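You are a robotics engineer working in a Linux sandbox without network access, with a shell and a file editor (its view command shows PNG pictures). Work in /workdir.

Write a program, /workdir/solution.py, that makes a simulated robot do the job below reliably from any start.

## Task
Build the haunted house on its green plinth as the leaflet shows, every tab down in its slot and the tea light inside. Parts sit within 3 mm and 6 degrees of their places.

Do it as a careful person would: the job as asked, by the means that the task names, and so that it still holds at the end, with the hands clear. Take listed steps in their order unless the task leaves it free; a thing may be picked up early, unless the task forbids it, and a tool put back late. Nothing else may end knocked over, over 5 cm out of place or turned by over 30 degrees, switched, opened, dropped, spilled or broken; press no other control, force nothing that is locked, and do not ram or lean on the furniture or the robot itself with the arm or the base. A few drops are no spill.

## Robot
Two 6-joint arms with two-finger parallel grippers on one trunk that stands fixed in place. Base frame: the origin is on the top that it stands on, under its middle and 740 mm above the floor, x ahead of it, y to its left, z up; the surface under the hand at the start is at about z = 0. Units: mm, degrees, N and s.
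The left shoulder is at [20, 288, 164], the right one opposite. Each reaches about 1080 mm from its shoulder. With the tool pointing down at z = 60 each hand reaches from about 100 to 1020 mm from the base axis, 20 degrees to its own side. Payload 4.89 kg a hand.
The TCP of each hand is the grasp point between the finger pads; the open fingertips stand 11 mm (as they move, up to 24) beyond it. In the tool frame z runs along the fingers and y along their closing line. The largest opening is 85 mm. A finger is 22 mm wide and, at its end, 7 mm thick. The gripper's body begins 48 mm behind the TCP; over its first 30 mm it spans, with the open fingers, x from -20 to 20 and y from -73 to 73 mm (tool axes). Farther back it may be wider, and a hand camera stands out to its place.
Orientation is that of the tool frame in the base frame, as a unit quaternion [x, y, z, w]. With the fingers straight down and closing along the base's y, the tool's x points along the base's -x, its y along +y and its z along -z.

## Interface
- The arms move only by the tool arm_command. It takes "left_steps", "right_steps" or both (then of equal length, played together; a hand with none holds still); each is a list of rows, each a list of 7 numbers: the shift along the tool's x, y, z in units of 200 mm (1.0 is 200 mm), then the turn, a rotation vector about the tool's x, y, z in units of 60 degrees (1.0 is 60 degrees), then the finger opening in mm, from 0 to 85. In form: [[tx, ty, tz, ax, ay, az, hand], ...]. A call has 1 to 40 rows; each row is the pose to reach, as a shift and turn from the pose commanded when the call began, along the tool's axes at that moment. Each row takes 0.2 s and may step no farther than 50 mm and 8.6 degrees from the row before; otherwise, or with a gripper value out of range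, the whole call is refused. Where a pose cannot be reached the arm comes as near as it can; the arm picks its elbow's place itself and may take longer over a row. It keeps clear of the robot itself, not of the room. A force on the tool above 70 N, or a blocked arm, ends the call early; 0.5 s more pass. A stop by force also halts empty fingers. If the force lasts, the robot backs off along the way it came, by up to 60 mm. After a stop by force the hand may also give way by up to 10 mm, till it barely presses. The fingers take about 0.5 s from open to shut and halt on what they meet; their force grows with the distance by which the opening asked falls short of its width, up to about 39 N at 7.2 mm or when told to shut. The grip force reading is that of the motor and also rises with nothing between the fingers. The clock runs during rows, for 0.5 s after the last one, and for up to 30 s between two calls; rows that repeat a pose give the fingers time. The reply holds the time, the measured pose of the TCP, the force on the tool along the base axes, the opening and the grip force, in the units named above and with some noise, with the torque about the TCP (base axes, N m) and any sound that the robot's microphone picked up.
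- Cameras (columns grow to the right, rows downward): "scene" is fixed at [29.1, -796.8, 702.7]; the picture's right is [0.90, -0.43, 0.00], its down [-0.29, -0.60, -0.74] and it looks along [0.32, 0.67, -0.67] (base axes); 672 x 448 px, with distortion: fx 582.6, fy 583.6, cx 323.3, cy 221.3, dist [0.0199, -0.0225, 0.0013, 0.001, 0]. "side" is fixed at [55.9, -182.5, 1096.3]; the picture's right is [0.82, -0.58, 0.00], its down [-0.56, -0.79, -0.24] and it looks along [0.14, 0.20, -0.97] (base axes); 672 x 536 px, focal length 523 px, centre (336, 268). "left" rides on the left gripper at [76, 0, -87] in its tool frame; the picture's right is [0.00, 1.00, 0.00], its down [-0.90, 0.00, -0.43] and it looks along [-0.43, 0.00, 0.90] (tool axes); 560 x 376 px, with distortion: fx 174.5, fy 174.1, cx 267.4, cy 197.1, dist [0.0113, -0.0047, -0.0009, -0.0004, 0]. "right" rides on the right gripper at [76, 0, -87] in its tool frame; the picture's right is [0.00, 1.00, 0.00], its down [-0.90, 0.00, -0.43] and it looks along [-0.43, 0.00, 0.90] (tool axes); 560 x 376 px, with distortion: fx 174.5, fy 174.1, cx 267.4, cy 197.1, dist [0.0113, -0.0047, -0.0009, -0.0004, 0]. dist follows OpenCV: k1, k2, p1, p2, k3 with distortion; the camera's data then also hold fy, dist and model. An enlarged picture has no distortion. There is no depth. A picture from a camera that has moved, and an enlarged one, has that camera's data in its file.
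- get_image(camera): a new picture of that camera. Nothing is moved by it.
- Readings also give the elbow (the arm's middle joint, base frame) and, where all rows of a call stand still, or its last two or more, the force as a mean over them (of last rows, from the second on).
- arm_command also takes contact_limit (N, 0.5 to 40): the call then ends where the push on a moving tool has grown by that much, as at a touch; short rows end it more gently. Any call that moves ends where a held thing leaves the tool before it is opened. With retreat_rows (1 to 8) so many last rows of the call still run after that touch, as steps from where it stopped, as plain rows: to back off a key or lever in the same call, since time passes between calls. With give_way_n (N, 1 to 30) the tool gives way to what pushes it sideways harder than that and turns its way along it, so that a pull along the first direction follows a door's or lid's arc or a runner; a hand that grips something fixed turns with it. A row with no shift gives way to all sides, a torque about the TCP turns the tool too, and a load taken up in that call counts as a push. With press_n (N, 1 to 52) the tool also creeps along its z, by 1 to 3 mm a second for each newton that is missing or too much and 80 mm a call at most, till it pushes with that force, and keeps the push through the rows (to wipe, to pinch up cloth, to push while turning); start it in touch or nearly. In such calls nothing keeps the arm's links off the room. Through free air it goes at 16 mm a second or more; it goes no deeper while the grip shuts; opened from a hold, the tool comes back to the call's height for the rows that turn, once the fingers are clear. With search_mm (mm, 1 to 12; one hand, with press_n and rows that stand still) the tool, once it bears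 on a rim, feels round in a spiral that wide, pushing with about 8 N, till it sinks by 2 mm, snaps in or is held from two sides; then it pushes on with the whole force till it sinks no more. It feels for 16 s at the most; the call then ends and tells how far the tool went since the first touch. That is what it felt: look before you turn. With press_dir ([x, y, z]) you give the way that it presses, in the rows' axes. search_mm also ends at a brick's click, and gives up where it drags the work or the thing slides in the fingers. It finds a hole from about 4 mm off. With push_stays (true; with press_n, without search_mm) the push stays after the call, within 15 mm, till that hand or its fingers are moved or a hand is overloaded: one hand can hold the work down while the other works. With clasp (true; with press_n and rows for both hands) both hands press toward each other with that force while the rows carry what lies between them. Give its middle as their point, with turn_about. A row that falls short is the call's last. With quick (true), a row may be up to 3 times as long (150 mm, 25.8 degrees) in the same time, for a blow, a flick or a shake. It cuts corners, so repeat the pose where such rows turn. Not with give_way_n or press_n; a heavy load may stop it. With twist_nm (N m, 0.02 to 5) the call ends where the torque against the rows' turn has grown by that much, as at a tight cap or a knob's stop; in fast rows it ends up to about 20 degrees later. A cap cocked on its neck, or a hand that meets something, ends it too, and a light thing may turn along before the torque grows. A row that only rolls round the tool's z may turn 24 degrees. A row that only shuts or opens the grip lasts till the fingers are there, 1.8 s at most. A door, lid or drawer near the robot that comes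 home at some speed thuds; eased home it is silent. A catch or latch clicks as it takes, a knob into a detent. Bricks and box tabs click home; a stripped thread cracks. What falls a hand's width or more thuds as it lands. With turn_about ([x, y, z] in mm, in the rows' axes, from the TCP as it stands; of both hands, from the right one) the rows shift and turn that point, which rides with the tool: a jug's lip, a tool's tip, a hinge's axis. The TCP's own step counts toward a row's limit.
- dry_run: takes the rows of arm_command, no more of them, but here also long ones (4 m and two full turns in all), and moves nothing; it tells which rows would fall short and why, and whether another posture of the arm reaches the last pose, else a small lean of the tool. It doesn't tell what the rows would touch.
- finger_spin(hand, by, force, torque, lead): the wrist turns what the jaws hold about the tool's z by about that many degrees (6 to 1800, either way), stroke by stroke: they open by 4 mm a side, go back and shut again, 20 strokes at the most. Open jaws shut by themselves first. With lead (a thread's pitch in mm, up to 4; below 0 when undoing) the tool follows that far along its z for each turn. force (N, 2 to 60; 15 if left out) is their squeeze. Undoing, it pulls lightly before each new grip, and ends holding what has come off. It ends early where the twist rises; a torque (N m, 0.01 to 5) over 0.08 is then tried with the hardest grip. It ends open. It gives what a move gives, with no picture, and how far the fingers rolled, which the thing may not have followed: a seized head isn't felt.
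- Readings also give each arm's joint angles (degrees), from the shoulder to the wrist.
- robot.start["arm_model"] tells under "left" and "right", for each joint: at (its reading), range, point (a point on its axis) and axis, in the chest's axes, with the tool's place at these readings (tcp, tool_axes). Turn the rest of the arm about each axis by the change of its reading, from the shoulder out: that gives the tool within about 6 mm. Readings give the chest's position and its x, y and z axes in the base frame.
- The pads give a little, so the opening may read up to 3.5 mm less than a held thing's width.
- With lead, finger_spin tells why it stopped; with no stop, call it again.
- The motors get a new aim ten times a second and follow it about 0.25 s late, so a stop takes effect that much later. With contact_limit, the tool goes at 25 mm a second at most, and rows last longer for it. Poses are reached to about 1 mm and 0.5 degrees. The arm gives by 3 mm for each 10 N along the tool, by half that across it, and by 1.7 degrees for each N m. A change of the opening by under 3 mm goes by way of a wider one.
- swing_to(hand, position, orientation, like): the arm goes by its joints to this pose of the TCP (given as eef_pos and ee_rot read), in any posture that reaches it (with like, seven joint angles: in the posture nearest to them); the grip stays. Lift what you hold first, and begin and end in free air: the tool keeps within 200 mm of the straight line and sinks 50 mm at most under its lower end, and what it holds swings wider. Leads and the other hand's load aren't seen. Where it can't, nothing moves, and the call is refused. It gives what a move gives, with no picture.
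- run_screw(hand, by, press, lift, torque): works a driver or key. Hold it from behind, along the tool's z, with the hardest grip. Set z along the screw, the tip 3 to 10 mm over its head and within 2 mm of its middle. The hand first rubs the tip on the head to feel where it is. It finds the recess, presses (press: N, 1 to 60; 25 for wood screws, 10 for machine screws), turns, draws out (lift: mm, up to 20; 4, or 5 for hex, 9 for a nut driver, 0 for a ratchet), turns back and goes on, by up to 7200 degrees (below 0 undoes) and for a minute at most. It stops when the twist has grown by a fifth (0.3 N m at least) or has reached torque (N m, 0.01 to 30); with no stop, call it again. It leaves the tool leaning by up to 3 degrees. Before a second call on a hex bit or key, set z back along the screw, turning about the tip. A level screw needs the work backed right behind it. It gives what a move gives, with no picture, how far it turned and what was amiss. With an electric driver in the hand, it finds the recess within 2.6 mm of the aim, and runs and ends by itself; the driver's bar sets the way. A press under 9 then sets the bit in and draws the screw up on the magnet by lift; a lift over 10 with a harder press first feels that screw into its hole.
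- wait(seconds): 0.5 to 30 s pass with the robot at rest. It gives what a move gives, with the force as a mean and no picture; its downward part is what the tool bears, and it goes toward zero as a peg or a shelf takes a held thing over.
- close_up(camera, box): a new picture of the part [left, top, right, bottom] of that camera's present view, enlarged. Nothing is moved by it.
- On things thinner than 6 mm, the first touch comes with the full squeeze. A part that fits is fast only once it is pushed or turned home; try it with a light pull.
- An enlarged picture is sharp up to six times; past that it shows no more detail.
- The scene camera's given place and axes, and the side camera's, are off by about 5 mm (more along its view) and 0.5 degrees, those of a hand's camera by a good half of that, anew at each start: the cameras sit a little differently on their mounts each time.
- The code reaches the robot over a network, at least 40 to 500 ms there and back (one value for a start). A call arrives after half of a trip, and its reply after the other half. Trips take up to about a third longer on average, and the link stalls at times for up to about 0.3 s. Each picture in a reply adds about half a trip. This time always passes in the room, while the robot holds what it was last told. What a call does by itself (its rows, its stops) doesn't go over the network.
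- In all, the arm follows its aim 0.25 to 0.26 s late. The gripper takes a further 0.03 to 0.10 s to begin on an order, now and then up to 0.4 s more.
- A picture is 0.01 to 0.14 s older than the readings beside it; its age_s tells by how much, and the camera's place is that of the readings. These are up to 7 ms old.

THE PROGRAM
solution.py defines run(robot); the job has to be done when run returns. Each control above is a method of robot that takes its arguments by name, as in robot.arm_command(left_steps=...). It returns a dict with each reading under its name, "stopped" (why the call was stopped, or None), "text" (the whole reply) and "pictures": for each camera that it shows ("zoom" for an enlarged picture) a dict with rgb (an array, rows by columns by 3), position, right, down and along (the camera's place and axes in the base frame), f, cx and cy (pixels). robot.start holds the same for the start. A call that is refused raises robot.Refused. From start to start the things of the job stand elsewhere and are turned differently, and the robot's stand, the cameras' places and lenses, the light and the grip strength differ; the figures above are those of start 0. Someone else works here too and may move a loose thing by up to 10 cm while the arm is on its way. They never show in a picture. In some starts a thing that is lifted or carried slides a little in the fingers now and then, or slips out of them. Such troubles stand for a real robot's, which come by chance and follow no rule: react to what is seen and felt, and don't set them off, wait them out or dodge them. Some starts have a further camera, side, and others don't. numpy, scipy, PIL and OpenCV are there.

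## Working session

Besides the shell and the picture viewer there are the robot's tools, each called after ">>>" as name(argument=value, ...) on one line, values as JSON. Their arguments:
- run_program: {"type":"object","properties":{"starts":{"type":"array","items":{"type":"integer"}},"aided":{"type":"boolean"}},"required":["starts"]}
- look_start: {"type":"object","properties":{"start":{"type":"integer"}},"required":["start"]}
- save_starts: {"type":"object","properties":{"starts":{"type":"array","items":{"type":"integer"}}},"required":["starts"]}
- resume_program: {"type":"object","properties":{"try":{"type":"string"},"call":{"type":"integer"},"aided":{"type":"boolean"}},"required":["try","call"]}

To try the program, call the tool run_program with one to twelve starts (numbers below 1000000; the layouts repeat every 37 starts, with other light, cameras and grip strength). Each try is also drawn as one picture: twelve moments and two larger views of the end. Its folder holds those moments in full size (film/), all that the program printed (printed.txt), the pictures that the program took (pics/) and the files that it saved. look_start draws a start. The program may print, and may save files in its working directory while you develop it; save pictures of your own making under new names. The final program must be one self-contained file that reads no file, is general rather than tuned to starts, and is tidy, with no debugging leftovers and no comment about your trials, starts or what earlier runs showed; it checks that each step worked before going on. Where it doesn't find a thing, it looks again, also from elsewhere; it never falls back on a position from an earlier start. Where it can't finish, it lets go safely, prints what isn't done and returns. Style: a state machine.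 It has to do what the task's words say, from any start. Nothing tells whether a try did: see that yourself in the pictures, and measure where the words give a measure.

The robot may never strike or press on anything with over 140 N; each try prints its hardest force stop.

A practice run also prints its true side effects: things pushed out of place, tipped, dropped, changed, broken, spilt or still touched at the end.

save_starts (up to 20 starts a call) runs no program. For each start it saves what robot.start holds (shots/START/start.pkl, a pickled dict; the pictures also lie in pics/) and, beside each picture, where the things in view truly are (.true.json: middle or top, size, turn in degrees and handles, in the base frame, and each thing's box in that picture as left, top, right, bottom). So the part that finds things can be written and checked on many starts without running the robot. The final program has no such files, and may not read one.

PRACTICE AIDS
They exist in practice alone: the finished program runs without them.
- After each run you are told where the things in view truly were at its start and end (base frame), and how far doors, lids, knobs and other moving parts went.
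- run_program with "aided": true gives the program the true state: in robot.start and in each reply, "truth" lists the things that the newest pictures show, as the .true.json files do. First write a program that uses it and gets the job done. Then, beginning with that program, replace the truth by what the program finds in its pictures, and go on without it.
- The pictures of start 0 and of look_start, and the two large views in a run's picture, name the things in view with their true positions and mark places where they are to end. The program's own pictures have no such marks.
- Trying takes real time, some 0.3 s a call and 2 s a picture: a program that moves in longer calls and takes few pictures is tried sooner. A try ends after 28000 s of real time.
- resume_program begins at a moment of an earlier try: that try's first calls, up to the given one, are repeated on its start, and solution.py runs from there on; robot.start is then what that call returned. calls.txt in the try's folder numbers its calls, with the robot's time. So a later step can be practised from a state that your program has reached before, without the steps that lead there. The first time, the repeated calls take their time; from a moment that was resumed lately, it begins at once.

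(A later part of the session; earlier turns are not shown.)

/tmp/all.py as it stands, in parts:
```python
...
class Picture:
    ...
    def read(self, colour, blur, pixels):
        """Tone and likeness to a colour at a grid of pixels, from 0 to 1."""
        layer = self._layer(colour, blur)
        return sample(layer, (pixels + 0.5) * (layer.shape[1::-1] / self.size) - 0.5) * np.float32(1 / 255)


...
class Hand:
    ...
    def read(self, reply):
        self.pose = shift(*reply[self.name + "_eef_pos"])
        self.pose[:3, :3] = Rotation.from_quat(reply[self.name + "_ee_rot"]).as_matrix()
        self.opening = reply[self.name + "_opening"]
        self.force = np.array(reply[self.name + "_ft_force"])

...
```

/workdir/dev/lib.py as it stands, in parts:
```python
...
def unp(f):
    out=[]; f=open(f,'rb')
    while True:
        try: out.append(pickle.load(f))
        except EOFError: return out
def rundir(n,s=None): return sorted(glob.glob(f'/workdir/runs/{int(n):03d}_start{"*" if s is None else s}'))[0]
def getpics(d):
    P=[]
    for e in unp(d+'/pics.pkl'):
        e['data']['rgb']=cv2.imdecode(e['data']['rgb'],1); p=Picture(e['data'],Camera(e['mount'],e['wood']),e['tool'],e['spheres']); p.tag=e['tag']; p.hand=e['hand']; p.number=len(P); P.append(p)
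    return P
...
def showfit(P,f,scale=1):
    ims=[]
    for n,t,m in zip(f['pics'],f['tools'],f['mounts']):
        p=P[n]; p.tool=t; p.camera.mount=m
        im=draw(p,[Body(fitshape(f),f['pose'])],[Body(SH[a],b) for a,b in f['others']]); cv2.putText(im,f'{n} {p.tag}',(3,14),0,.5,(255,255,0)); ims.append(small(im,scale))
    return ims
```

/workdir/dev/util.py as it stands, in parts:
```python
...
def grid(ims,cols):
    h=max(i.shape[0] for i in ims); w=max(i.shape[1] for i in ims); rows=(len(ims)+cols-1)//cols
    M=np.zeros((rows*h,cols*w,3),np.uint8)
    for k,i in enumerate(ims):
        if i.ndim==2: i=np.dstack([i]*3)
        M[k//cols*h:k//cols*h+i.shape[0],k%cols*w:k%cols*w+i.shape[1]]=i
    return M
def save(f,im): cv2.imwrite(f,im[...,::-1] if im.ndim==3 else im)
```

```bash
cd /workdir && cat dev/hook.py dev/build.py dev/off.py dev/sm.py dev/show.py dev/sub.py; ls runs/026*
```

```text
import pickle, time, sys, traceback
np.set_printoptions(precision=2,suppress=True,linewidth=200)
DEV=dict(t=0,pics=[],truth={},calls=0,state='')
def say(*a):
    with open('log.txt','a') as f: print('%5.0f c%d'%(DEV['t'],DEV['calls']),*a,file=f)
class Spy:
    def __init__(s,r): s.r=r; s.start=r.start; s.Refused=r.Refused
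    def __getattr__(s,n):
        f=getattr(s.r,n)
        def g(**k):
            r=f(**k); DEV['calls']+=1; DEV['t']=r.get('time_s',DEV['t'])
            if r.get('truth'):
                for t in r['truth']: DEV['truth'][t['name']]=t
            if n=='close_up': DEV['z']=r['pictures']['zoom']
            extra=[l for l in r['text'].split('\n') if not l.startswith(('left_','right_','chest','time_s','truth','stopped in','hardest','stops so far','head pan')) and 'joints allow' not in l] if n!='close_up' else []
            if r.get('stopped') or extra and 'every row is in reach' not in extra: say('      !',n,{a:b for a,b in k.items() if 'steps' not in a and a!='press_dir'},r.get('stopped'),'|'.join(extra)[:300])
            return r
        return g
_photo=Hand.photograph
def photograph(self,*a,**k):
    p=_photo(self,*a,**k); z=DEV['z']; p.number=len(DEV['pics']); DEV['pics'].append(1)
    e=dict(tag=DEV['state'],hand=self.name,data=dict(z,rgb=cv2.imencode('.png',np.asarray(z['rgb']))[1]),tool=p.tool,spheres=p.spheres,mount=self.camera.mount,wood=self.camera.wood)
    with open('pics.pkl','ab') as f: pickle.dump(e,f)
    return p
Hand.photograph=photograph
_fit=fit
def name_of(shape):
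    for k in STEPS:
        if k.shape.prisms[0].outline is shape.prisms[0].outline: return k.name
    return 'leaflet' if shape is LEAFLET else 'plinth' if shape.prisms[0] is PLINTH.prisms[0] else 'holder'
def fit(shape,guess,pictures,spread,others=(),*a,**k):
    t=time.process_time(); m=_fit(shape,guess,pictures,spread,others,*a,**k)
    if len(pictures)<4: say('    fit',name_of(shape),[p.number for p in pictures],'sup %.2f/%.2f n%d'%(m.support,m.sharpness,m.count),'at',m.pose[:3,3].round(1),'yaw %.1f tilt %.1f'%(yaw_of(m.pose),tilt_of(m.pose)),'d',untwist(inverse(guess)@m.pose).round(1))
    with open('fits.pkl','ab') as f: pickle.dump(dict(name=name_of(shape),frame=shape.prisms[0].frame,guess=guess,pose=m.pose,spread=spread,support=m.support,sharpness=m.sharpness,count=m.count,pics=[p.number for p in pictures],tools=[p.tool for p in pictures],mounts=[p.camera.mount for p in pictures],others=[(name_of(b.shape),b.pose) for b in others],state=DEV['state']),f)
    return m
_find=Finder.find
def find(self,pictures,shape,last,*a):
    t=time.process_time(); m=_find(self,pictures,shape,last,*a)
    say('    find',name_of(shape),'%d-%d'%(pictures[0].number,pictures[-1].number),'sup %.2f/%.2f n%d'%(m.support,m.sharpness,m.count),*(() if m.pose is None else ('at',Body(shape,m.pose).centre.round(1),'yaw %.1f tilt %.1f'%(yaw_of(m.pose),tilt_of(m.pose)))),'' if last is None or m.pose is None else 'moved %.1f'%length(m.pose[:3,3]-last[:3,3]),'%.1fs'%(time.process_time()-t))
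    return m
Finder.find=find
def snapshot(b):
    sc=b.scene
    return dict(table=sc.table,stands=[(h.pose,{k.name:v for k,v in h.seats.items()}) for h in sc.stands],parts={k.name:p.pose for k,p in sc.parts.items()},leaflet=sc.leaflet.pose,cloths=[c.pose for c in sc.cloths],overviews=b.finder.overviews,
      hands=[dict(mount=h.camera.mount,wood=h.camera.wood,pose=h.pose,aim=h.aim,grip=h.grip,opening=h.opening,load=h.load and h.load.pose) for h in b.hands],kind=b.kind and b.kind.name,hand=b.hand and b.hand.name,grasp=b.grasp and vars(b.grasp),variant=b.variant,flags=(b.finder.calibrated,b.watched,b.reviewed,b.tries_in_hand),dropped=set(DEV.get('dropped',())))
def restore(b,s):
    sc=b.scene; K={k.name:k for k in STEPS}
    sc.table=s['table']; sc.leaflet.pose=s['leaflet']; sc.wall.pose=None if s['leaflet'] is None else shift(s['leaflet'][0,3]); b.finder.overviews=s['overviews']; DEV['dropped']=set(s['dropped'])
    for h,p in zip(sc.cloths,s['cloths']): h.pose=p
    for h,(p,seats) in zip(sc.stands,s['stands']): h.pose=p; h.seats={K[n]:v for n,v in seats.items()}
    for n,p in s['parts'].items(): sc.parts[K[n]].pose=p
    b.kind=K.get(s['kind']); b.variant=s['variant']; b.finder.calibrated,b.watched,b.reviewed,b.tries_in_hand=s['flags']; b.grasp=s['grasp'] and Grasp(**s['grasp'])
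    for h,d in zip(b.hands,s['hands']):
        h.camera.mount,h.camera.wood,h.pose,h.aim,h.grip,h.opening=d['mount'],d['wood'],d['pose'],d['aim'],d['grip'],d['opening']
        h.load=None if d['load'] is None else Body(b.kind.shape,d['load'])
        if h.name==s['hand']: b.hand=h
def wrap(name):
    f=getattr(Builder,name)
    def g(self):
        DEV['state']=name+' '+(self.kind.name if self.kind else ''); say(DEV['state'].upper())
        with open('states.pkl','ab') as o: pickle.dump(dict(call=DEV['calls'],state=name,npics=len(DEV['pics']),**snapshot(self)),o)
        try: r=f(self)
        except Setback as e:
            say('  SETBACK',e); DEV.setdefault('setbacks',[]).append('%s: %s'%(DEV['state'],e))
            if len(DEV['setbacks'])>OPT.get('most',12): print('DEV ABORT',DEV['setbacks']); return State.DONE
            raise
        if name=='survey': say('  mounts',[untwist(inverse(CAMERA_MOUNT)@h.camera.mount) for h in self.hands],'plinth',self.scene.plinth.pose[:3,3],'leaflet',untwist(self.scene.leaflet.pose).round(),'cloths',[None if c.pose is None else c.pose[:2,3] for c in self.scene.cloths])
        if name=='check' and OPT.get('until')==self.kind.name: return State.DONE
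        return r
    setattr(Builder,name,g)
for st in State:
    if st is not State.DONE: wrap(st.name.lower())
def wrap_plan(name):
    f=getattr(Planner,name)
    def plan(self,*a,**k):
        t=time.process_time(); p=f(self,*a,**k)
        if p: say('  '+name,p.hand.name,'direct' if p.direct else 'indirect','cost %.1f w%d o%d d%d'%(p.cost,p.grasp.width,p.grasp.opening,p.grasp.depth),'tcp',p.grasp.pose[:3,3].round(1),'along',p.grasp.pose[:3,2],'at',(p.pose@p.grasp.pose)[:3,3].round(),'lean %d'%(180-tilt_of(p.pose@p.grasp.pose)),'%.1fs'%(time.process_time()-t))
        return p
    setattr(Planner,name,plan)
wrap_plan('picking'); wrap_plan('handover')
_cmd=Hand.command
def command(self,poses,**o):
    b=DEV['b']; grip=self.grip
    if self.load and self is b.hand and DEV['state'].startswith('carry') and b.kind.name in OPT.get('drop',()) and b.kind.name not in DEV.setdefault('dropped',set()) and len(poses)>3:
        DEV['dropped'].add(b.kind.name); n=max(1,int(len(poses)*DEV['random'].uniform(*OPT.get('when',(0,.7))))); poses=poses[:n+1]
        rows=self.rows(poses)
        for r in rows[-2:]: r[-1]=min(85.,self.opening+14.)
        r=self.robot.arm_command(**{self.name+'_steps':rows}); self.read(r); self.aim=self.pose; say('  DEV DROP at',self.pose[:3,3])
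        poses=[self.aim]*4
    try: r=_cmd(self,poses,**o)
    finally:
        if DEV['state'].startswith('seat') and self.load: say('    ',{k:v for k,v in o.items() if k!='press_dir'},'off',b.offset(),'F',self.force,'open',self.opening)
        if DEV['state'].startswith(('pick','hand_over')) and grip==0 and len(poses)==3: say('     shut',self.name,self.opening,'F',self.force,self.other.force)
    if not r and 'press_n' not in o: say('      short',self.name,untwist(inverse(poses[-1])@self.pose),self.pose[:3,3],self.force)
    return r
Hand.command=command
OPT={}
def run(robot):
    b=DEV['b']=Builder(Spy(robot)); DEV['random']=np.random.default_rng(int(abs(b.hands[0].pose[0,3])*10)+OPT.get('seed',0))
    if 'resume' in OPT:
        R=OPT['resume']; f=open(R[0],'rb')
        while True:
            s=pickle.load(f)
            if s['call']==R[1] and (len(R)<3 or s['state']==R[2]): break
        restore(b,s); DEV['calls']=s['call']; Builder.survey=lambda self,old=Builder.survey: (setattr(Builder,'survey',old),State[s['state'].upper()])[1]
    b.run()
    print('setbacks:',DEV.get('setbacks',[]))
# build.py [hook] ["OPT dict"]  -> solution.py
import sys,glob
src=''.join(open(p).read() for p in sorted(glob.glob('/workdir/src/p*.py')))
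for a in sys.argv[1:]:
    src+='\n\n'+(open(a).read() if a.endswith('.py') else 'OPT=dict(%s)\n'%a)
compile(src,'s','exec')
open('/workdir/solution.py','w').write(src)
exec(open('/workdir/dev/lib.py').read())
exec(open('/workdir/dev/fake.py').read())
_h=open('/workdir/dev/hook.py').read(); DEV={}
exec(_h[_h.index('def restore'):_h.index('def wrap(')])
def at(run,start,call,state=None):
    b=Builder(FakeRobot(load_start(0)[0]))
    restore(b,[s for s in unp(rundir(run,start)+'/states.pkl') if s['call']==call and state in (None,s['state'])][0]); return b
# sm.py run : short summary of each start's log
import sys,glob,re
for d in sorted(glob.glob('/workdir/runs/%03d_start*'%int(sys.argv[1]))):
    L=open(d+'/log.txt').read().split('\n'); print('==',d.split('/')[-1],L[-2][:12])
    for l in L:
        if re.search(r'SETBACK|DROP|fall short|short (left|right)|PUT_DOWN|leant|DRAG|heard: (?!click)|!.*out of reach'+('|'+sys.argv[2] if len(sys.argv)>2 else ''),l): print(l[:190])
# show.py run start scale cols  items: pN (picture) or fN (fit whose last picture is N, non-plinth) or gN (plinth fit)
exec(open('/workdir/dev/lib.py').read())
d=rundir(sys.argv[1],sys.argv[2]); P=getpics(d); F=unp(d+'/fits.pkl'); sc=float(sys.argv[3]); ims=[]
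for a in sys.argv[5:]:
    n=int(a[1:])
    if a[0]=='p':
        im=(255*(P[n].rgb/255)**.7).astype(np.uint8).copy(); cv2.putText(im,f'{n} {P[n].tag}',(3,14),0,.5,(255,255,0)); ims.append(small(im,sc))
    else: ims+=showfit(P,[f for f in F if f['pics'] and f['pics'][-1]==n and (f['name']=='plinth')==(a[0]=='g')][-1],sc)
save('/tmp/a.png',grid(ims,int(sys.argv[4])))
def sub(f,a,b,n=1):
    f=f if f.startswith('/') else __import__('glob').glob('/workdir/src/p%s_*.py'%f)[0]
    s=open(f).read(); assert a in s,(f,a); open(f,'w').write(s.replace(a,b,n))
runs/026_start39:
calls.txt
film
film.png
fits.pkl
log.txt
pics
pics.pkl
printed.txt
solution.py
states.pkl

runs/026_start44:
calls.txt
film
film.png
fits.pkl
log.txt
pics
pics.pkl
printed.txt
solution.py
states.pkl

runs/026_start48:
calls.txt
film
film.png
fits.pkl
log.txt
pics
pics.pkl
printed.txt
solution.py
states.pkl

runs/026_start57:
calls.txt
film
film.png
fits.pkl
log.txt
pics
pics.pkl
printed.txt
solution.py
states.pkl
```

```bash
cd /workdir && cat dev/lib.py; grep -n "DOOR GABLE" runs/026_start57/log.txt | head -5; awk '/LOCATE DOOR GABLE/{f=1} f' runs/026_start57/log.txt | grep -v "fit plinth\|find holder\|find tree\|find ghost\|find roof" | cut -c1-210 | head -90
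```

```text
import glob,sys,pickle,time
sys.path.insert(0,'/workdir/dev')
exec(compile(''.join(open(p).read() for p in sorted(glob.glob('/workdir/src/p*.py'))),'/tmp/all.py','exec'))
open('/tmp/all.py','w').write(''.join(open(p).read() for p in sorted(glob.glob('/workdir/src/p*.py'))))
from util import load_start,grid,save
np.set_printoptions(precision=2,suppress=True,linewidth=170)
def tcp(r,n):
    T=shift(*r[n+'_eef_pos']); T[:3,:3]=Rotation.from_quat(r[n+'_ee_rot']).as_matrix(); return T
def draw(pic,bodies,others=(),gamma=.7):
    im=(255*(pic.rgb/255)**gamma).astype(np.uint8).copy()
    for b in bodies:
        s=Sight(pic,b,[o for o in others if o is not b])
        if len(s.pixels)<1: continue
        off,w=s.measure(.8)
        for u,o,ww in zip(s.pixels,s.outline,w):
            cv2.circle(im,(int(u[0]*16),int(u[1]*16)),14,((0,255,255) if ww>.3 else (255,0,0)) if o else (255,255,0),-1,cv2.LINE_AA,4)
    return im
def rectify(pic,T,ar,br,res,step=10,gamma=.6):
    A,B=np.meshgrid(np.arange(*ar,res),np.arange(br[1],br[0],-res))
    im=sample(pic.rgb,pic.project(apply(T,np.stack([A,0*A,B],-1))))
    im=np.clip((im/255.)**gamma*255,0,255).astype(np.uint8)
    for x in range(int(np.ceil(ar[0]/step))*step,int(ar[1])+1,step):
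        u=int(round((x-ar[0])/res))
        if u<im.shape[1]: im[::3,u]=(0,255,255); cv2.putText(im,str(x),(u+1,10),0,.35,(255,255,255))
    for y in range(int(np.ceil(br[0]/step))*step,int(br[1])+1,step):
        v=int(round((br[1]-y)/res))
        if v<im.shape[0]: im[v,::3]=(0,255,255); cv2.putText(im,str(y),(0,v-1),0,.35,(255,255,255))
    return im
def loadlog(f):
    log=pickle.load(open(f,'rb')); cams={'left':Camera(CAMERA_MOUNT),'right':Camera(CAMERA_MOUNT)}
    for e in log: e['pic']=Picture(e['data'],cams[e['hand']],e['tool'],e['spheres'])
    return log,cams
def small(im,s): return cv2.resize(np.asarray(im,np.uint8),None,fx=s,fy=s,interpolation=cv2.INTER_AREA)
def unp(f):
    out=[]; f=open(f,'rb')
    while True:
        try: out.append(pickle.load(f))
        except EOFError: return out
def rundir(n,s=None): return sorted(glob.glob(f'/workdir/runs/{int(n):03d}_start{"*" if s is None else s}'))[0]
def getpics(d):
    P=[]
    for e in unp(d+'/pics.pkl'):
        e['data']['rgb']=cv2.imdecode(e['data']['rgb'],1); p=Picture(e['data'],Camera(e['mount'],e['wood']),e['tool'],e['spheres']); p.tag=e['tag']; p.hand=e['hand']; p.number=len(P); P.append(p)
    return P
SH={k.name:k.shape for k in STEPS}; SH.update(plinth=PLINTH,leaflet=LEAFLET,holder=HOLDER)
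def fitshape(f):
    sh=SH[f['name']]; return sh.moved(f['frame']@inverse(sh.prisms[0].frame))
def showfit(P,f,scale=1):
    ims=[]
    for n,t,m in zip(f['pics'],f['tools'],f['mounts']):
        p=P[n]; p.tool=t; p.camera.mount=m
        im=draw(p,[Body(fitshape(f),f['pose'])],[Body(SH[a],b) for a,b in f['others']]); cv2.putText(im,f'{n} {p.tag}',(3,14),0,.5,(255,255,0)); ims.append(small(im,scale))
    return ims
151:  623 c245 LOCATE DOOR GABLE
153:  636 c250 PICK DOOR GABLE
157:  654 c259 CARRY DOOR GABLE
160:  657 c261 RECOVER DOOR GABLE
166:  723 c290 LOCATE DOOR GABLE
  623 c245 LOCATE DOOR GABLE
  636 c250     fit door gable [69, 70] sup 0.98/0.77 n165 at [310.1 329.9  16.1] yaw -90.5 tilt 0.1 d [ 0.5  0.2 -0.4 -0.  -0.1 -0.5]
  636 c250 PICK DOOR GABLE
  636 c250   picking left direct cost 0.4 w5 o23 d45 tcp [-0.   0.  94.4] along [ 0.  0. -1.] at [310. 330. 110.] lean 0 1.6s
  643 c254     fit door gable [71] sup 0.98/0.91 n113 at [310.1 330.5  15.6] yaw -90.4 tilt 0.1 d [-0.6  0.1 -0.5  0.1  0.2  0.1]
  651 c258      shut left 4.8 F [-0.5  1.1  0.6] [-0.1 -0.1  0.4]
  654 c259 CARRY DOOR GABLE
  656 c260   DEV DROP at [345.7 228.4 213.4]
  657 c261   SETBACK it slipped out of the fingers
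  657 c261 RECOVER DOOR GABLE
  723 c290     find plinth 72-80 sup 0.91/0.65 n4611 at [384.1  62.9  69.8] yaw -150.3 tilt 0.0 moved 0.6 16.5s
  723 c290     find door gable 72-80 sup 0.62/0.35 n602 at [362.5 329.6  66. ] yaw -108.6 tilt 2.8  24.1s
  723 c290 LOCATE DOOR GABLE
  758 c294     fit door gable [81, 82] sup 0.64/0.43 n218 at [366.  327.7   8.8] yaw -110.1 tilt 2.9 d [-2.1  3.5 -6.3  2.4  3.5 -1.6]
  758 c294 PICK DOOR GABLE
  758 c294   picking left direct cost 0.5 w5 o23 d45 tcp [-0.   0.  94.4] along [ 0.  0. -1.] at [361. 328. 103.] lean 2 0.0s
  767 c299     fit door gable [83] sup 0.80/0.44 n108 at [366.  328.2   8.7] yaw -110.1 tilt 2.3 d [-0.5 -0.2 -0.1 -0.7  0.3 -0. ]
  779 c306      shut left 5.4 F [-0.7 -0.1  1.6] [-0.3 -0.2 -0.2]
  781 c307 CARRY DOOR GABLE
  788 c311     fit door gable [84, 85] sup 0.62/0.50 n171 at [394.7  90.2 263.6] yaw -150.5 tilt 179.0 d [-0.5 -0.5 -5.3 -0.5  0.9  0.1]
  788 c311     fit door gable [84, 85] sup 0.62/0.50 n171 at [394.7  90.2 263.6] yaw -150.5 tilt 178.9 d [  1.3  -0.5  -5.2  -0.6 -19.   -0. ]
  788 c311     fit door gable [84, 85] sup 0.53/0.37 n140 at [390.4  88.1 255.7] yaw -150.4 tilt 167.6 d [ 4.9 -0.2  1.  -1.   7.6 -0. ]
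  788 c311     fit door gable [84, 85] sup 0.55/0.35 n157 at [408.5  98.5 256.1] yaw -150.0 tilt 165.8 d [-13.3  -0.1 -10.2  -0.4 -30.8  -0.6]
  788 c311     fit door gable [84, 85] sup 0.54/0.38 n134 at [387.6  86.3 257.6] yaw -151.2 tilt 135.1 d [ 5.8 -0.4 -4.9 -0.5  0.1  0.5]
  788 c311     fit door gable [84, 85] sup 0.29/0.19 n140 at [399.1  92.8 247.6] yaw -148.8 tilt 105.9 d [-12.   -0.4  -1.7   0.1   4.1  -0.4]
  788 c311     fit door gable [84, 85] sup 0.37/0.22 n88 at [389.8  87.7 253.4] yaw -152.0 tilt 113.8 d [ 6.3 -0.3 -3.  -0.3  3.8  0.6]
  788 c311 CARRY DOOR GABLE
  798 c315     fit door gable [86, 87] sup 0.67/0.52 n168 at [393.6  91.  253.2] yaw -150.5 tilt 178.5 d [ 0.3 -0.2 -0.3  0.3 -0.1  0.4]
  798 c315     fit door gable [86, 87] sup 0.68/0.52 n168 at [393.6  91.1 253.2] yaw -150.4 tilt 178.5 d [  0.3  -0.2  -0.1   0.2 -20.1   0.4]
  798 c315     fit door gable [86, 87] sup 0.48/0.32 n139 at [390.4  89.7 245.6] yaw -149.9 tilt 165.9 d [ 6.1  0.3  5.6 -0.3  6.9 -0. ]
  798 c315     fit door gable [86, 87] sup 0.51/0.34 n145 at [412.7 102.1 246. ] yaw -150.6 tilt 150.6 d [-20.6  -0.1 -10.2   0.2 -14.7   0.1]
  798 c315     fit door gable [86, 87] sup 0.56/0.40 n133 at [390.   89.  249.6] yaw -150.6 tilt 131.1 d [ 5.5 -0.2 -0.8  0.5 -2.9  0.9]
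  798 c315     fit door gable [86, 87] sup 0.28/0.17 n142 at [393.4  91.  252.9] yaw -150.5 tilt 110.7 d [ 0.1 -0.2  0.4  0.4  0.3 -0.5]
  798 c315     fit door gable [86, 87] sup 0.36/0.22 n92 at [392.   90.3 246. ] yaw -149.1 tilt 110.9 d [7.3 0.1 0.4 0.4 1.9 0.3]
  798 c315 LOWER DOOR GABLE
  815 c319     fit door gable [88, 89] sup 0.68/0.55 n154 at [393.6  93.3 127.7] yaw -150.0 tilt 179.1 d [-0.4 -0.2 -0.6  0.2  0.1  0.4]
  815 c319     fit door gable [88, 89] sup 0.69/0.55 n154 at [393.6  93.3 124.8] yaw -150.1 tilt 179.1 d [ -1.2  -0.2   2.    0.2 -19.8   0.5]
  815 c319     fit door gable [88, 89] sup 0.68/0.50 n121 at [390.2  92.  103.6] yaw -149.3 tilt 133.0 d [ 11.2   0.5  20.8   0.  -26.3   0.1]
  815 c319     fit door gable [88, 89] sup 0.61/0.40 n137 at [405.8 100.5 120.1] yaw -150.0 tilt 168.0 d [-15.4  -0.1  -5.2   0.1 -32.3   0.3]
  815 c319     fit door gable [88, 89] sup 0.68/0.60 n125 at [378.8  85.2 100.1] yaw -148.6 tilt 134.4 d [30.8  0.5  7.1  0.1  0.1 -0.4]
  815 c319     fit door gable [88, 89] sup 0.34/0.18 n134 at [393.3  93.3 127.6] yaw -149.3 tilt 111.8 d [ 0.4 -0.1 -0.4  0.4 -1.1 -0.5]
  815 c319     fit door gable [88, 89] sup 0.41/0.26 n83 at [392.3  93.  127.6] yaw -149.6 tilt 107.6 d [-0.2  0.1 -1.   0.4 -1.7  0.4]
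  815 c319 SEAT DOOR GABLE
  831 c320      {} off [-14.35  -3.16  11.59  -0.11  14.     0.29] F [-0.3 -0.4 -1.1] open 5.0
  835 c321      {} off [ 0.65  0.72 16.03  0.13  0.06  0.11] F [-0.2  0.1 -0.7] open 5.0
  836 c322      {} off [-0.1  -0.35 16.71  0.07  0.08 -0.03] F [ 0.3  0.  -0.5] open 5.0
  837 c323      {} off [-0.63  0.53 16.61  0.07  0.08 -0.03] F [-0.3  0.4 -0.4] open 5.0
  838 c324      {} off [-0.72  0.58 15.61  0.07  0.08 -0.03] F [-0.4  0.3 -0.4] open 5.0
  839 c325      {} off [ 0.3  -0.46 15.81  0.07  0.08 -0.03] F [-0.1  0.1 -0.5] open 5.0
  842 c326      {'press_n': 4} off [ 0.04 -0.32  7.51  0.07  0.08 -0.03] F [0.2 0.4 0.8] open 5.0
  844 c327      {'press_n': 9} off [ 0.21  0.03  6.83  0.09 -0.09  0.13] F [-0.5  0.4  6.7] open 5.0
  845 c328      {'press_n': 18} off [ 0.33  0.37  6.82  0.17 -0.22  0.16] F [-2.6 -1.1 19.8] open 5.0
  845 c330     fit door gable [90, 91] sup 0.69/0.57 n120 at [425.2 102.3 115.1] yaw -150.5 tilt 136.0 d [-0.3 -0.2 -2.7 -0.2 -0.3  0.2]
  845 c330     fit door gable [90, 91] sup 0.67/0.56 n120 at [425.3 102.3 115.1] yaw -150.6 tilt 136.0 d [  0.6  -0.3  -2.6  -0.2 -20.2   0.2]
  845 c330     fit door gable [90, 91] sup 0.66/0.56 n119 at [425.1 102.2 115.2] yaw -150.4 tilt 136.2 d [-1.  -0.2 -2.5 -0.2 19.5  0.2]
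  845 c330     fit door gable [90, 91] sup 0.61/0.38 n107 at [437.2 108.9 104.8] yaw -150.8 tilt 117.5 d [ -8.8  -0.4 -15.7  -0.4 -26.7   0. ]
  845 c330     fit door gable [90, 91] sup 0.55/0.40 n74 at [418.1  98.5 110.7] yaw -150.1 tilt 151.0 d [ 6.   0.1  2.6 -0.8 29.7  0.1]
  845 c330     fit door gable [90, 91] sup 0.70/0.56 n126 at [447.2 114.8  96.3] yaw -156.1 tilt 90.9 d [ -4.3  -0.2 -31.9  -0.1 -25.1  -0.2]
  845 c330     fit door gable [90, 91] sup 0.69/0.48 n88 at [413.1  95.4 121.8] yaw -150.2 tilt 167.7 d [  7.   -0.1 -12.8  -0.8  38.    0.4]
  845 c330   SETBACK it does not go down into its seat
  845 c330 RECOVER DOOR GABLE
  854 c331       short left [-5.01  1.88  6.27 -0.16 -0.3  -0.03] [430.4 107.7 185.7] [ 0.4 -1.   0.4]
  897 c349     find plinth 92-97 sup 0.91/0.67 n2661 at [384.   63.   69.7] yaw -150.4 tilt 0.0 moved 1.5 11.3s
  897 c349 CARRY DOOR GABLE
  915 c353     fit door gable [98, 99] sup 0.54/0.42 n164 at [415.5 103.7 257.9] yaw -150.1 tilt 135.7 d [ 1.6  0.3  3.2  0.  -0.3 -0.5]
  915 c353     fit door gable [98, 99] sup 0.46/0.30 n159 at [418.  105.  251.1] yaw -150.1 tilt 127.0 d [ -7.    0.3   3.9   0.1 -11.6  -0.5]
  915 c353     fit door gable [98, 99] sup 0.36/0.22 n133 at [410.7 100.9 266.6] yaw -150.1 tilt 151.8 d [11.2  0.2 -3.1 -0.1  3.6 -0.4]
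  915 c353     fit door gable [98, 99] sup 0.35/0.22 n129 at [416.4 103.6 261.2] yaw -144.6 tilt 91.0 d [ 2.1 -0.2  2.7  0.1 -0.6 -0.4]
  915 c353     fit door gable [98, 99] sup 0.34/0.20 n116 at [418.9 105.5 260.9] yaw -150.3 tilt 178.1 d [-0.4  0.3 -1.8  0.   2.4 -0.2]
  915 c353     fit door gable [98, 99] sup 0.70/0.55 n158 at [439.2 116.1 243.4] yaw -172.7 tilt 90.8 d [ -4.6  -0.5 -27.8  -0.2 -25.4   0. ]
  915 c353     fit door gable [98, 99] sup 0.49/0.34 n135 at [404.6  97.5 269.8] yaw -150.2 tilt 172.9 d [  9.8   0.3 -16.5  -0.9  18.4  -0.1]
  915 c353 CARRY DOOR GABLE
  926 c357     fit door gable [100, 101] sup 0.67/0.55 n168 at [396.2  92.5 254.4] yaw -150.0 tilt 179.6 d [-1.  -0.1 -0.3  0.1  0.3  0.2]
  926 c357     fit door gable [100, 101] sup 0.68/0.54 n168 at [396.2  92.5 254.4] yaw -150.0 tilt 179.5 d [ -0.9  -0.1  -0.7   0.1 -19.6   0.2]
  926 c357     fit door gable [100, 101] sup 0.52/0.32 n138 at [393.   91.2 247.2] yaw -149.5 tilt 167.8 d [ 4.6  0.4  5.6 -0.5  7.7 -0.2]
  926 c357     fit door gable [100, 101] sup 0.48/0.32 n147 at [412.5 102.2 249.1] yaw -149.7 tilt 152.1 d [-17.7   0.1 -10.6  -0.  -17.2  -0.2]
  926 c357     fit door gable [100, 101] sup 0.61/0.41 n127 at [395.   92.2 253.7] yaw -150.0 tilt 135.3 d [ 0.4  0.2  0.2 -0.   0.3  0.2]
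  926 c357     fit door gable [100, 101] sup 0.31/0.17 n142 at [394.3  91.2 255. ] yaw -148.4 tilt 108.9 d [ 1.2 -0.2  0.9  0.1  1.1 -0.6]
  926 c357     fit door gable [100, 101] sup 0.39/0.24 n91 at [393.6  91.3 248.8] yaw -149.6 tilt 113.2 d [ 5.6  0.1  0.1  0.4  3.2 -0. ]
  926 c357 LOWER DOOR GABLE
  941 c361     fit door gable [102, 103] sup 0.71/0.57 n153 at [394.1  91.9 129.1] yaw -150.3 tilt 179.4 d [-0.2 -0.2 -1.1  0.1  0.2  0.4]
  941 c361     fit door gable [102, 103] sup 0.65/0.51 n153 at [394.   92.2 115.4] yaw -149.8 tilt 179.4 d [ -4.3   0.1  11.8   0.2 -19.9   0. ]
  941 c361     fit door gable [102, 103] sup 0.63/0.45 n139 at [379.4  83.7 119.2] yaw -149.7 tilt 134.5 d [ 18.7   0.1   2.3   0.6 -24.8   0.1]
  941 c361     fit door gable [102, 103] sup 0.65/0.41 n127 at [408.7 100.6 123.3] yaw -149.9 tilt 164.9 d [-15.6   0.   -8.7   0.1 -29.2   0.1]
  941 c361     fit door gable [102, 103] sup 0.69/0.59 n127 at [379.2  84.  101.1] yaw -148.9 tilt 134.4 d [30.9  0.6  6.9  0.1  0.1 -0.6]
  941 c361     fit door gable [102, 103] sup 0.34/0.19 n135 at [393.5  91.6 126.7] yaw -148.4 tilt 112.9 d [-1.1 -0.1  0.9  0.1 -2.2 -0.6]
  941 c361     fit door gable [102, 103] sup 0.38/0.24 n82 at [392.3  91.3 127.2] yaw -149.4 tilt 107.1 d [ 1.3  0.2 -1.3  0.4 -2.2 -0. ]
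  941 c361 SEAT DOOR GABLE
  955 c362      {} off [-15.37  -1.1   12.53   0.06  13.87   0.02] F [ 0.6 -0.1 -0.4] open 5.0
  959 c363      {} off [ 0.01  0.93 16.12 -0.01 -0.04  0.01] F [-0.6  0.6 -0.2] open 5.0
```

```bash
cd /workdir && export OMP_NUM_THREADS=1 && python3 dev/show.py 26 57 0.6 3 f82 f85 f89
```

```text
(no output)
```

View /tmp/a.png

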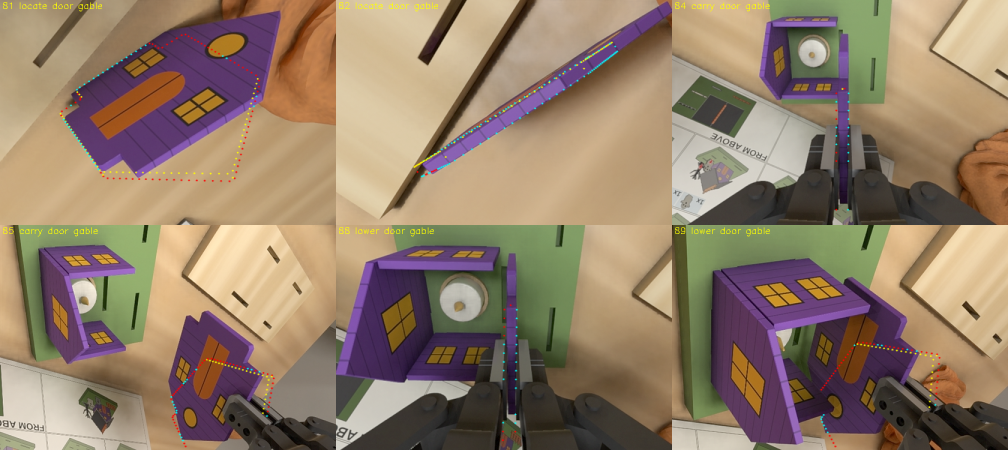

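```bash
cd /workdir && awk '$1>560' runs/026_start48/log.txt | grep -v "fit plinth\|find holder\|find tree\|find ghost\|find roof\|{}" | cut -c1-190 | head -75
```

```text
  566 c239      {'press_n': 4} off [ 0.48  0.1   8.23  0.18 -0.24  0.1 ] F [ 0.4  0.3 -0.3] open 4.9
  567 c240      {'press_n': 9} off [-0.02  0.42 -0.26  0.18  0.01  0.1 ] F [-2.   1.   8.7] open 4.9
  567 c240 RELEASE RIGHT SIDE WALL
  571 c242 CHECK RIGHT SIDE WALL
  571 c244     fit right side wall [67, 68] sup 0.97/0.78 n221 at [429.1 -58.2  24. ] yaw -177.3 tilt 0.1 d [ 0.1 -0.  -0.   0.  -0.1  0.4]
  571 c244 NEXT_STEP RIGHT SIDE WALL
  571 c244 LOCATE DOOR GABLE
  581 c248     fit door gable [69, 70] sup 0.93/0.70 n154 at [310.7 229.7  15.1] yaw -90.3 tilt 0.6 d [ 0.6 -0.1 -1.   0.5 -0.2 -0.3]
  581 c248 PICK DOOR GABLE
  581 c248   picking left direct cost 0.4 w5 o23 d45 tcp [-0.   0.  94.4] along [ 0.  0. -1.] at [310. 230. 109.] lean 0 1.5s
  590 c252     fit door gable [71] sup 0.98/0.87 n113 at [309.9 229.5  14.8] yaw 89.8 tilt 0.3 d [-0.3  0.9 -0.2  0.5  0.   0.1]
  601 c259      shut left 4.8 F [-0.1 -0.2 -0.4] [ 1.  -0.7 -0.3]
  603 c260 CARRY DOOR GABLE
  606 c261   DEV DROP at [365.3  49.1 243.2]
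  607 c262   SETBACK it slipped out of the fingers
  607 c262 RECOVER DOOR GABLE
  658 c287     find plinth 72-80 sup 0.89/0.59 n4980 at [404.7 -38.8  69.1] yaw -87.6 tilt 0.0 moved 0.6 17.5s
  658 c287     find door gable 72-80 sup 0.99/0.66 n631 at [464.3 217.9   2.3] yaw -126.9 tilt 90.1  12.0s
  658 c287 LOCATE DOOR GABLE
  698 c292     fit door gable [81, 82] sup 1.00/0.85 n222 at [505.7 187.4   2.2] yaw -126.9 tilt 90.0 d [-0.4 -0.3 -0.4 -0.1 -0.1 -0.1]
  698 c292 PICK DOOR GABLE
  698 c292   handover right direct cost 0.4 w5 o23 d45 tcp [-0.   0.  94.4] along [ 0.  0. -1.] at [237. 127. 144.] lean 37 0.6s
  698 c292   picking left indirect cost 10.5 w56 o74 d6 tcp [ -0.  -18.1 -15.4] along [ 0.    0.97 -0.26] at [518. 178.  20.] lean 15 0.8s
  710 c297     fit door gable [83] sup 0.99/0.93 n99 at [505.4 187.7   2. ] yaw 53.1 tilt 89.9 d [ 0.   0.2  0.4  0.1 -0.  -0. ]
  716 c301      shut left 56.0 F [-1.2  0.5  4.7] [0.1 1.1 0. ]
  718 c302 HAND_OVER DOOR GABLE
  720 c305     fit door gable [84, 85] sup 0.98/0.74 n196 at [520.1 176.9  70.3] yaw 144.0 tilt 165.4 d [-0.2  0.4 -0.1 -0.2  0.3 -0.7]
  720 c305   handover right direct cost 0.4 w5 o23 d45 tcp [-0.   0.  94.4] along [ 0.  0. -1.] at [242. 108. 133.] lean 57 0.6s
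  740 c312     fit door gable [86, 87] sup 0.98/0.86 n204 at [292.1 195.   81.8] yaw -121.0 tilt 163.2 d [ 0.2 -0.4 -0.1 -0.4 -0.7  0.1]
  740 c313     fit door gable [88] sup 0.99/0.84 n117 at [281.8 177.3  82.5] yaw 149.7 tilt 58.0 d [-0.5 -0.2 -0.2 -0.2 -0.1  0. ]
  751 c318      shut right 5.5 F [-0.6  0.9  0. ] [0.9 0.  0. ]
  754 c320 CARRY DOOR GABLE
  769 c325     fit door gable [89, 90] sup 0.94/0.73 n174 at [384.7 -18.5 254.8] yaw -86.8 tilt 179.1 d [ 1.8  0.2  1.5 -0.1 -0.8 -0.6]
  769 c325 LOWER DOOR GABLE
  780 c329     fit door gable [91, 92] sup 0.99/0.81 n172 at [383.9 -14.2 133.9] yaw -88.5 tilt 178.8 d [-1.3 -0.  -1.2  0.1  0.4  0.1]
  780 c329 SEAT DOOR GABLE
  786 c331      {'press_n': 4} off [ 0.04 -0.03  3.95  0.16 -0.24 -0.21] F [-0.2  0.6  0.1] open 5.5
  788 c332      {'press_n': 9} off [ 0.15  0.26 -0.15 -0.   -0.08  0.11] F [-0.8 -1.7  7.1] open 4.8
  788 c332 RELEASE DOOR GABLE
  792 c334 CHECK DOOR GABLE
  792 c336     fit door gable [93, 94] sup 0.96/0.78 n196 at [390.2 -16.4  23.2] yaw -88.1 tilt 0.9 d [-0.5  0.3 -0.3 -0.   0.9 -0.5]
  792 c336 NEXT_STEP DOOR GABLE
  792 c336 REVIEW ROOF
  807 c344     fit tea light [95, 96, 97] sup 0.86/0.61 n257 at [427.6 -15.4  24.4] yaw 142.6 tilt 0.8 d [ 0.4 -0.1  0.7 -0.4  0.7  0.2]
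  807 c344     fit back gable [95, 96, 97] sup 0.97/0.78 n231 at [465.5 -14.3  23.7] yaw 92.9 tilt 0.2 d [-0.1 -0.1 -0.1 -0.2  0.   0.5]
  807 c344     fit left side wall [95, 96, 97] sup 0.84/0.75 n149 at [428.1  23.6  23.5] yaw -176.8 tilt 2.8 d [-1.9  3.2 -0.2  2.8 -0.5  0.8]
  807 c344     fit right side wall [95, 96, 97] sup 0.80/0.76 n209 at [429.2 -58.1  23.7] yaw -177.4 tilt 0.3 d [ 0.5 -0.1 -0.  -0.2 -0.2  0.2]
  807 c344     fit door gable [95, 96, 97] sup 0.96/0.72 n243 at [390.8 -17.6  23.9] yaw -87.9 tilt 0.3 d [ 0.3  0.3  0.1  0.2 -0.2 -0.3]
  807 c344 NEXT_STEP ROOF
  807 c344 LOCATE LEFT SIDE WALL
  824 c349     fit left side wall [98, 99] sup 0.96/0.80 n151 at [426.1  26.4  23.6] yaw -177.4 tilt 0.6 d [ 1.9 -2.9  0.2 -2.5  0.  -0.7]
  824 c349 PICK LEFT SIDE WALL
  824 c349   picking left direct cost 0.3 w5 o23 d34 tcp [-0.   0.  57.9] along [ 0.  0. -1.] at [427.  27.  82.] lean 0 0.0s
  836 c355     fit left side wall [100] sup 0.96/0.88 n67 at [425.7  26.3  23.6] yaw -177.2 tilt 0.6 d [0.3 0.  0.  0.1 0.1 0.2]
  844 c359      shut left 5.0 F [-0.1  0.6 -0.1] [-0.4  0.5  0. ]
  846 c360 CARRY LEFT SIDE WALL
  856 c365     fit left side wall [101, 102] sup 0.96/0.78 n207 at [421.5  26.  220.5] yaw -176.7 tilt 179.4 d [-0.8  0.4  0.  -0.3 -0.2 -0.5]
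  856 c365 LOWER LEFT SIDE WALL
  865 c367       ! arm_command {'contact_limit': 5} stopped in row 8 (left hand): the force on the tool changed by as much as was asked; the commanded pose now lies on the row's line, as far
  865 c367       short left [ -0.87   0.17 -46.73  -0.04  -0.03  -0.3 ] [420.3  26.2 156.8] [0.  0.4 0.1]
  865 c367   SETBACK it met something on its way down
  865 c367 RECOVER LEFT SIDE WALL
  901 c384     find plinth 103-108 sup 0.87/0.64 n2833 at [404.5 -39.3  69.5] yaw -87.6 tilt 0.0 moved 0.8 10.6s
  901 c384 CARRY LEFT SIDE WALL
  917 c388     fit left side wall [109, 110] sup 0.98/0.81 n206 at [418.3  23.6 223. ] yaw -178.4 tilt 179.4 d [ 0.3  0.  -0.1 -0.   0.5  0.1]
  917 c388 LOWER LEFT SIDE WALL
  925 c390       ! arm_command {'contact_limit': 5} stopped in row 8 (left hand): the force on the tool changed by as much as was asked; the commanded pose now lies on the row's line, as far
  925 c390       short left [  0.1   -0.55 -47.4   -0.06  -0.03   0.22] [419.   25.1 157.4] [ 0.  -0.2 -0.7]
  925 c390   SETBACK it met something on its way down
  925 c390 RECOVER LEFT SIDE WALL
  960 c406     find plinth 111-116 sup 0.89/0.66 n2554 at [404.7 -39.4  69.6] yaw -87.5 tilt 0.0 moved 0.5 5.6s
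  960 c406 CARRY LEFT SIDE WALL
  974 c411     fit left side wall [117, 118] sup 0.98/0.77 n206 at [419.1  26.  221.1] yaw -177.8 tilt 179.5 d [ 0.  -0.  -0.3  0.   0.9 -0.1]
  974 c411 LOWER LEFT SIDE WALL
  982 c413       ! arm_command {'contact_limit': 5} stopped in row 8 (left hand): the force on the tool changed by as much as was asked; the commanded pose now lies on the row's line, as far
```

```bash
cd /workdir && export OMP_NUM_THREADS=1 && grep -n "DROP\|find door\|find left" runs/026_start39/log.txt runs/026_start44/log.txt | cut -c1-170 | head -20; python3 - <<'E'
exec(open('dev/lib.py').read())
P=unp(rundir(26,39)+'/pics.pkl'); print([(i,e['tag']) for i,e in enumerate(P) if 'recover door' in e['tag']][:12])
E
```

```text
runs/026_start39/log.txt:80:  332 c117   DEV DROP at [240.  226.7 149.8]
runs/026_start39/log.txt:87:  396 c144     find left side wall 37-45 sup 0.75/0.57 n745 at [231.6 328.4  43.6] yaw 90.7 tilt 1.5  22.9s
runs/026_start39/log.txt:161:  686 c253   DEV DROP at [232.9  20.4 264.6]
runs/026_start39/log.txt:168:  746 c280     find door gable 74-82 sup 0.00/0.00 n0  23.6s
runs/026_start39/log.txt:176:  810 c294     find door gable 83-88 sup 0.00/0.00 n0  16.1s
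runs/026_start39/log.txt:184:  876 c309     find door gable 89-94 sup 0.00/0.00 n0  9.6s
runs/026_start39/log.txt:192:  948 c326     find door gable 95-100 sup 0.00/0.00 n0  13.3s
runs/026_start39/log.txt:200: 1012 c340     find door gable 101-106 sup 0.00/0.00 n0  10.7s
runs/026_start39/log.txt:208: 1078 c355     find door gable 107-112 sup 0.00/0.00 n0  15.6s
runs/026_start39/log.txt:216: 1150 c372     find door gable 113-118 sup 0.00/0.00 n0  14.5s
runs/026_start39/log.txt:224: 1214 c386     find door gable 119-124 sup 0.00/0.00 n0  13.8s
runs/026_start44/log.txt:83:  317 c124   DEV DROP at [304.2 147.9 202.4]
runs/026_start44/log.txt:90:  371 c150     find left side wall 39-47 sup 0.86/0.67 n886 at [266.3 121.9  25.9] yaw -38.9 tilt 90.1  11.2s
runs/026_start44/log.txt:159:  599 c250   DEV DROP at [301.1  94.  251.6]
[(74, 'recover door gable'), (75, 'recover door gable'), (76, 'recover door gable'), (77, 'recover door gable'), (78, 'recover door gable'), (79, 'recover door gable'), (80, 'recover door gable'), (81, 'recover door gable'), (82, 'recover door gable'), (83, 'recover door gable'), (84, 'recover door gable'), (85, 'recover door gable')]
```

```bash
cd /workdir && export OMP_NUM_THREADS=1 && python3 dev/show.py 26 39 0.6 3 p74 p75 p76 p77 p80 p82 && cp /tmp/a.png /tmp/b.png && python3 - <<'E'
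exec(open('dev/lib.py').read())
d=rundir(26,48); P=getpics(d); F=unp(d+'/fits.pkl')
f=[f for f in F if f['pics']==[95,96,97] and f['name']=='left side wall'][0]
save('/tmp/a.png',grid(showfit(P,f,.7),3))
E
```

```text
(no output)
```

View /tmp/b.png

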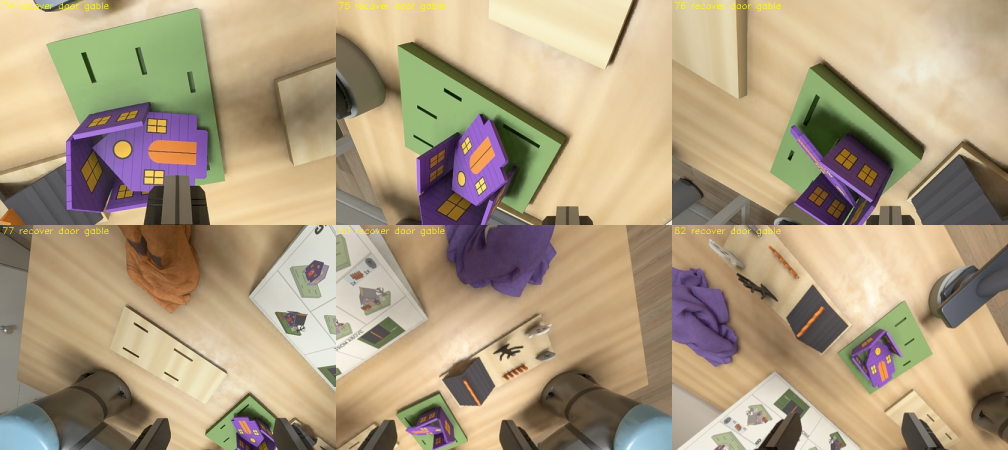

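View /tmp/a.png

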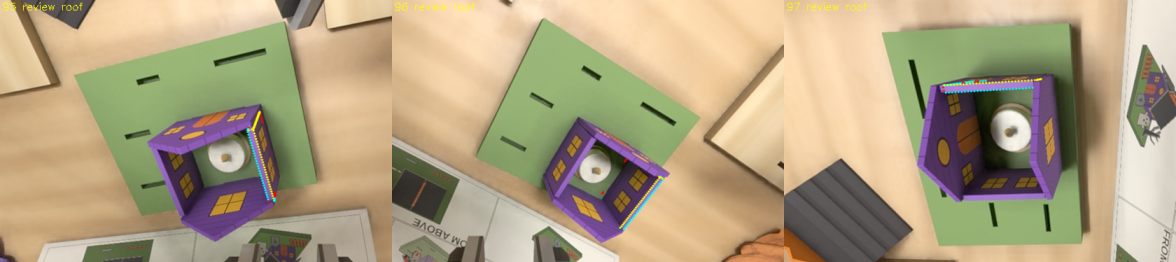

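```bash
cd /workdir && grep -H "DEV DROP\|slipped" runs/*/log.txt | grep -v "SETBACK" | cut -c1-110; echo; grep -H "SETBACK it slipped" runs/*/log.txt | cut -c1-60 | tr '\n' ' '; cat /tmp/w1.py; du -sh runs; df -h /workdir | tail -1
```

```text
runs/017_start1/log.txt:  156 c59   DEV DROP at [220.   82.8  99.2]
runs/017_start1/log.txt:  314 c126   DEV DROP at [297.2 328.4 271. ]
runs/017_start6/log.txt:  478 c143   DEV DROP at [215.2 320.1 176.3]
runs/026_start39/log.txt:  332 c117   DEV DROP at [240.  226.7 149.8]
runs/026_start39/log.txt:  686 c253   DEV DROP at [232.9  20.4 264.6]
runs/026_start44/log.txt:  317 c124   DEV DROP at [304.2 147.9 202.4]
runs/026_start44/log.txt:  599 c250   DEV DROP at [301.1  94.  251.6]
runs/026_start48/log.txt:  316 c128   DEV DROP at [382.1  69.3 211.8]
runs/026_start48/log.txt:  606 c261   DEV DROP at [365.3  49.1 243.2]
runs/026_start57/log.txt:  335 c129   DEV DROP at [324.7 224.1 235.2]
runs/026_start57/log.txt:  656 c260   DEV DROP at [345.7 228.4 213.4]

runs/017_start1/log.txt:  158 c60   SETBACK it slipped out o runs/017_start1/log.txt:  316 c127   SETBACK it slipped out  runs/017_start6/log.txt:  480 c144   SETBACK it slipped out  runs/021_start34/log.txt:  200 c59   SETBACK it slipped out  runs/026_start39/log.txt:  334 c118   SETBACK it slipped out runs/026_start39/log.txt:  688 c254   SETBACK it slipped out runs/026_start44/log.txt:  319 c125   SETBACK it slipped out runs/026_start44/log.txt:  600 c251   SETBACK it slipped out runs/026_start48/log.txt:  318 c129   SETBACK it slipped out runs/026_start48/log.txt:  607 c262   SETBACK it slipped out runs/026_start48/log.txt: 1662 c669   SETBACK it slipped out runs/026_start57/log.txt:  336 c130   SETBACK it slipped out runs/026_start57/log.txt:  657 c261   SETBACK it slipped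 out exec(open('/workdir/dev/off.py').read())
for a in sys.argv[1:]:
    run,s=map(int,a.split(':'))
    P=getpics(rundir(run,s))[:6]; b=Builder(FakeRobot(load_start(0)[0])); T=load_start(s%37)[1]
    for p in P: p.camera=b.hands[p.hand=='right'].camera
    t=time.time(); b.finder.learn_wood(P); b.finder.find_all(P); sc=b.scene; out=[]
    for n,body in (('house plinth',sc.plinth),('wall holder',sc.stands[1]),('figure holder',sc.stands[2]),('house roof',sc.parts[ROOF]),('battery tea light',sc.parts[TEA_LIGHT])):
        out.append(n[-6:]+(' NONE' if body.pose is None else ' %.0f/%.0f'%(length(body.centre[:2]-T[n]['centre'][:2]),(yaw_of(body.pose)-T[n]['yaw']+180)%360-180) if n in T else ' ?'))
    L=T.get('haunted house leaflet')
    print(a,out,None if sc.leaflet.pose is None else untwist(inverse(shift(*L['centre'][:2])@turn(z=L['yaw']+90)@shift(-95.5))@sc.leaflet.pose).round(),round(time.time()-t),flush=True)
1.5G	runs
/dev/vda        252G  3.1G   79G   4% /
```

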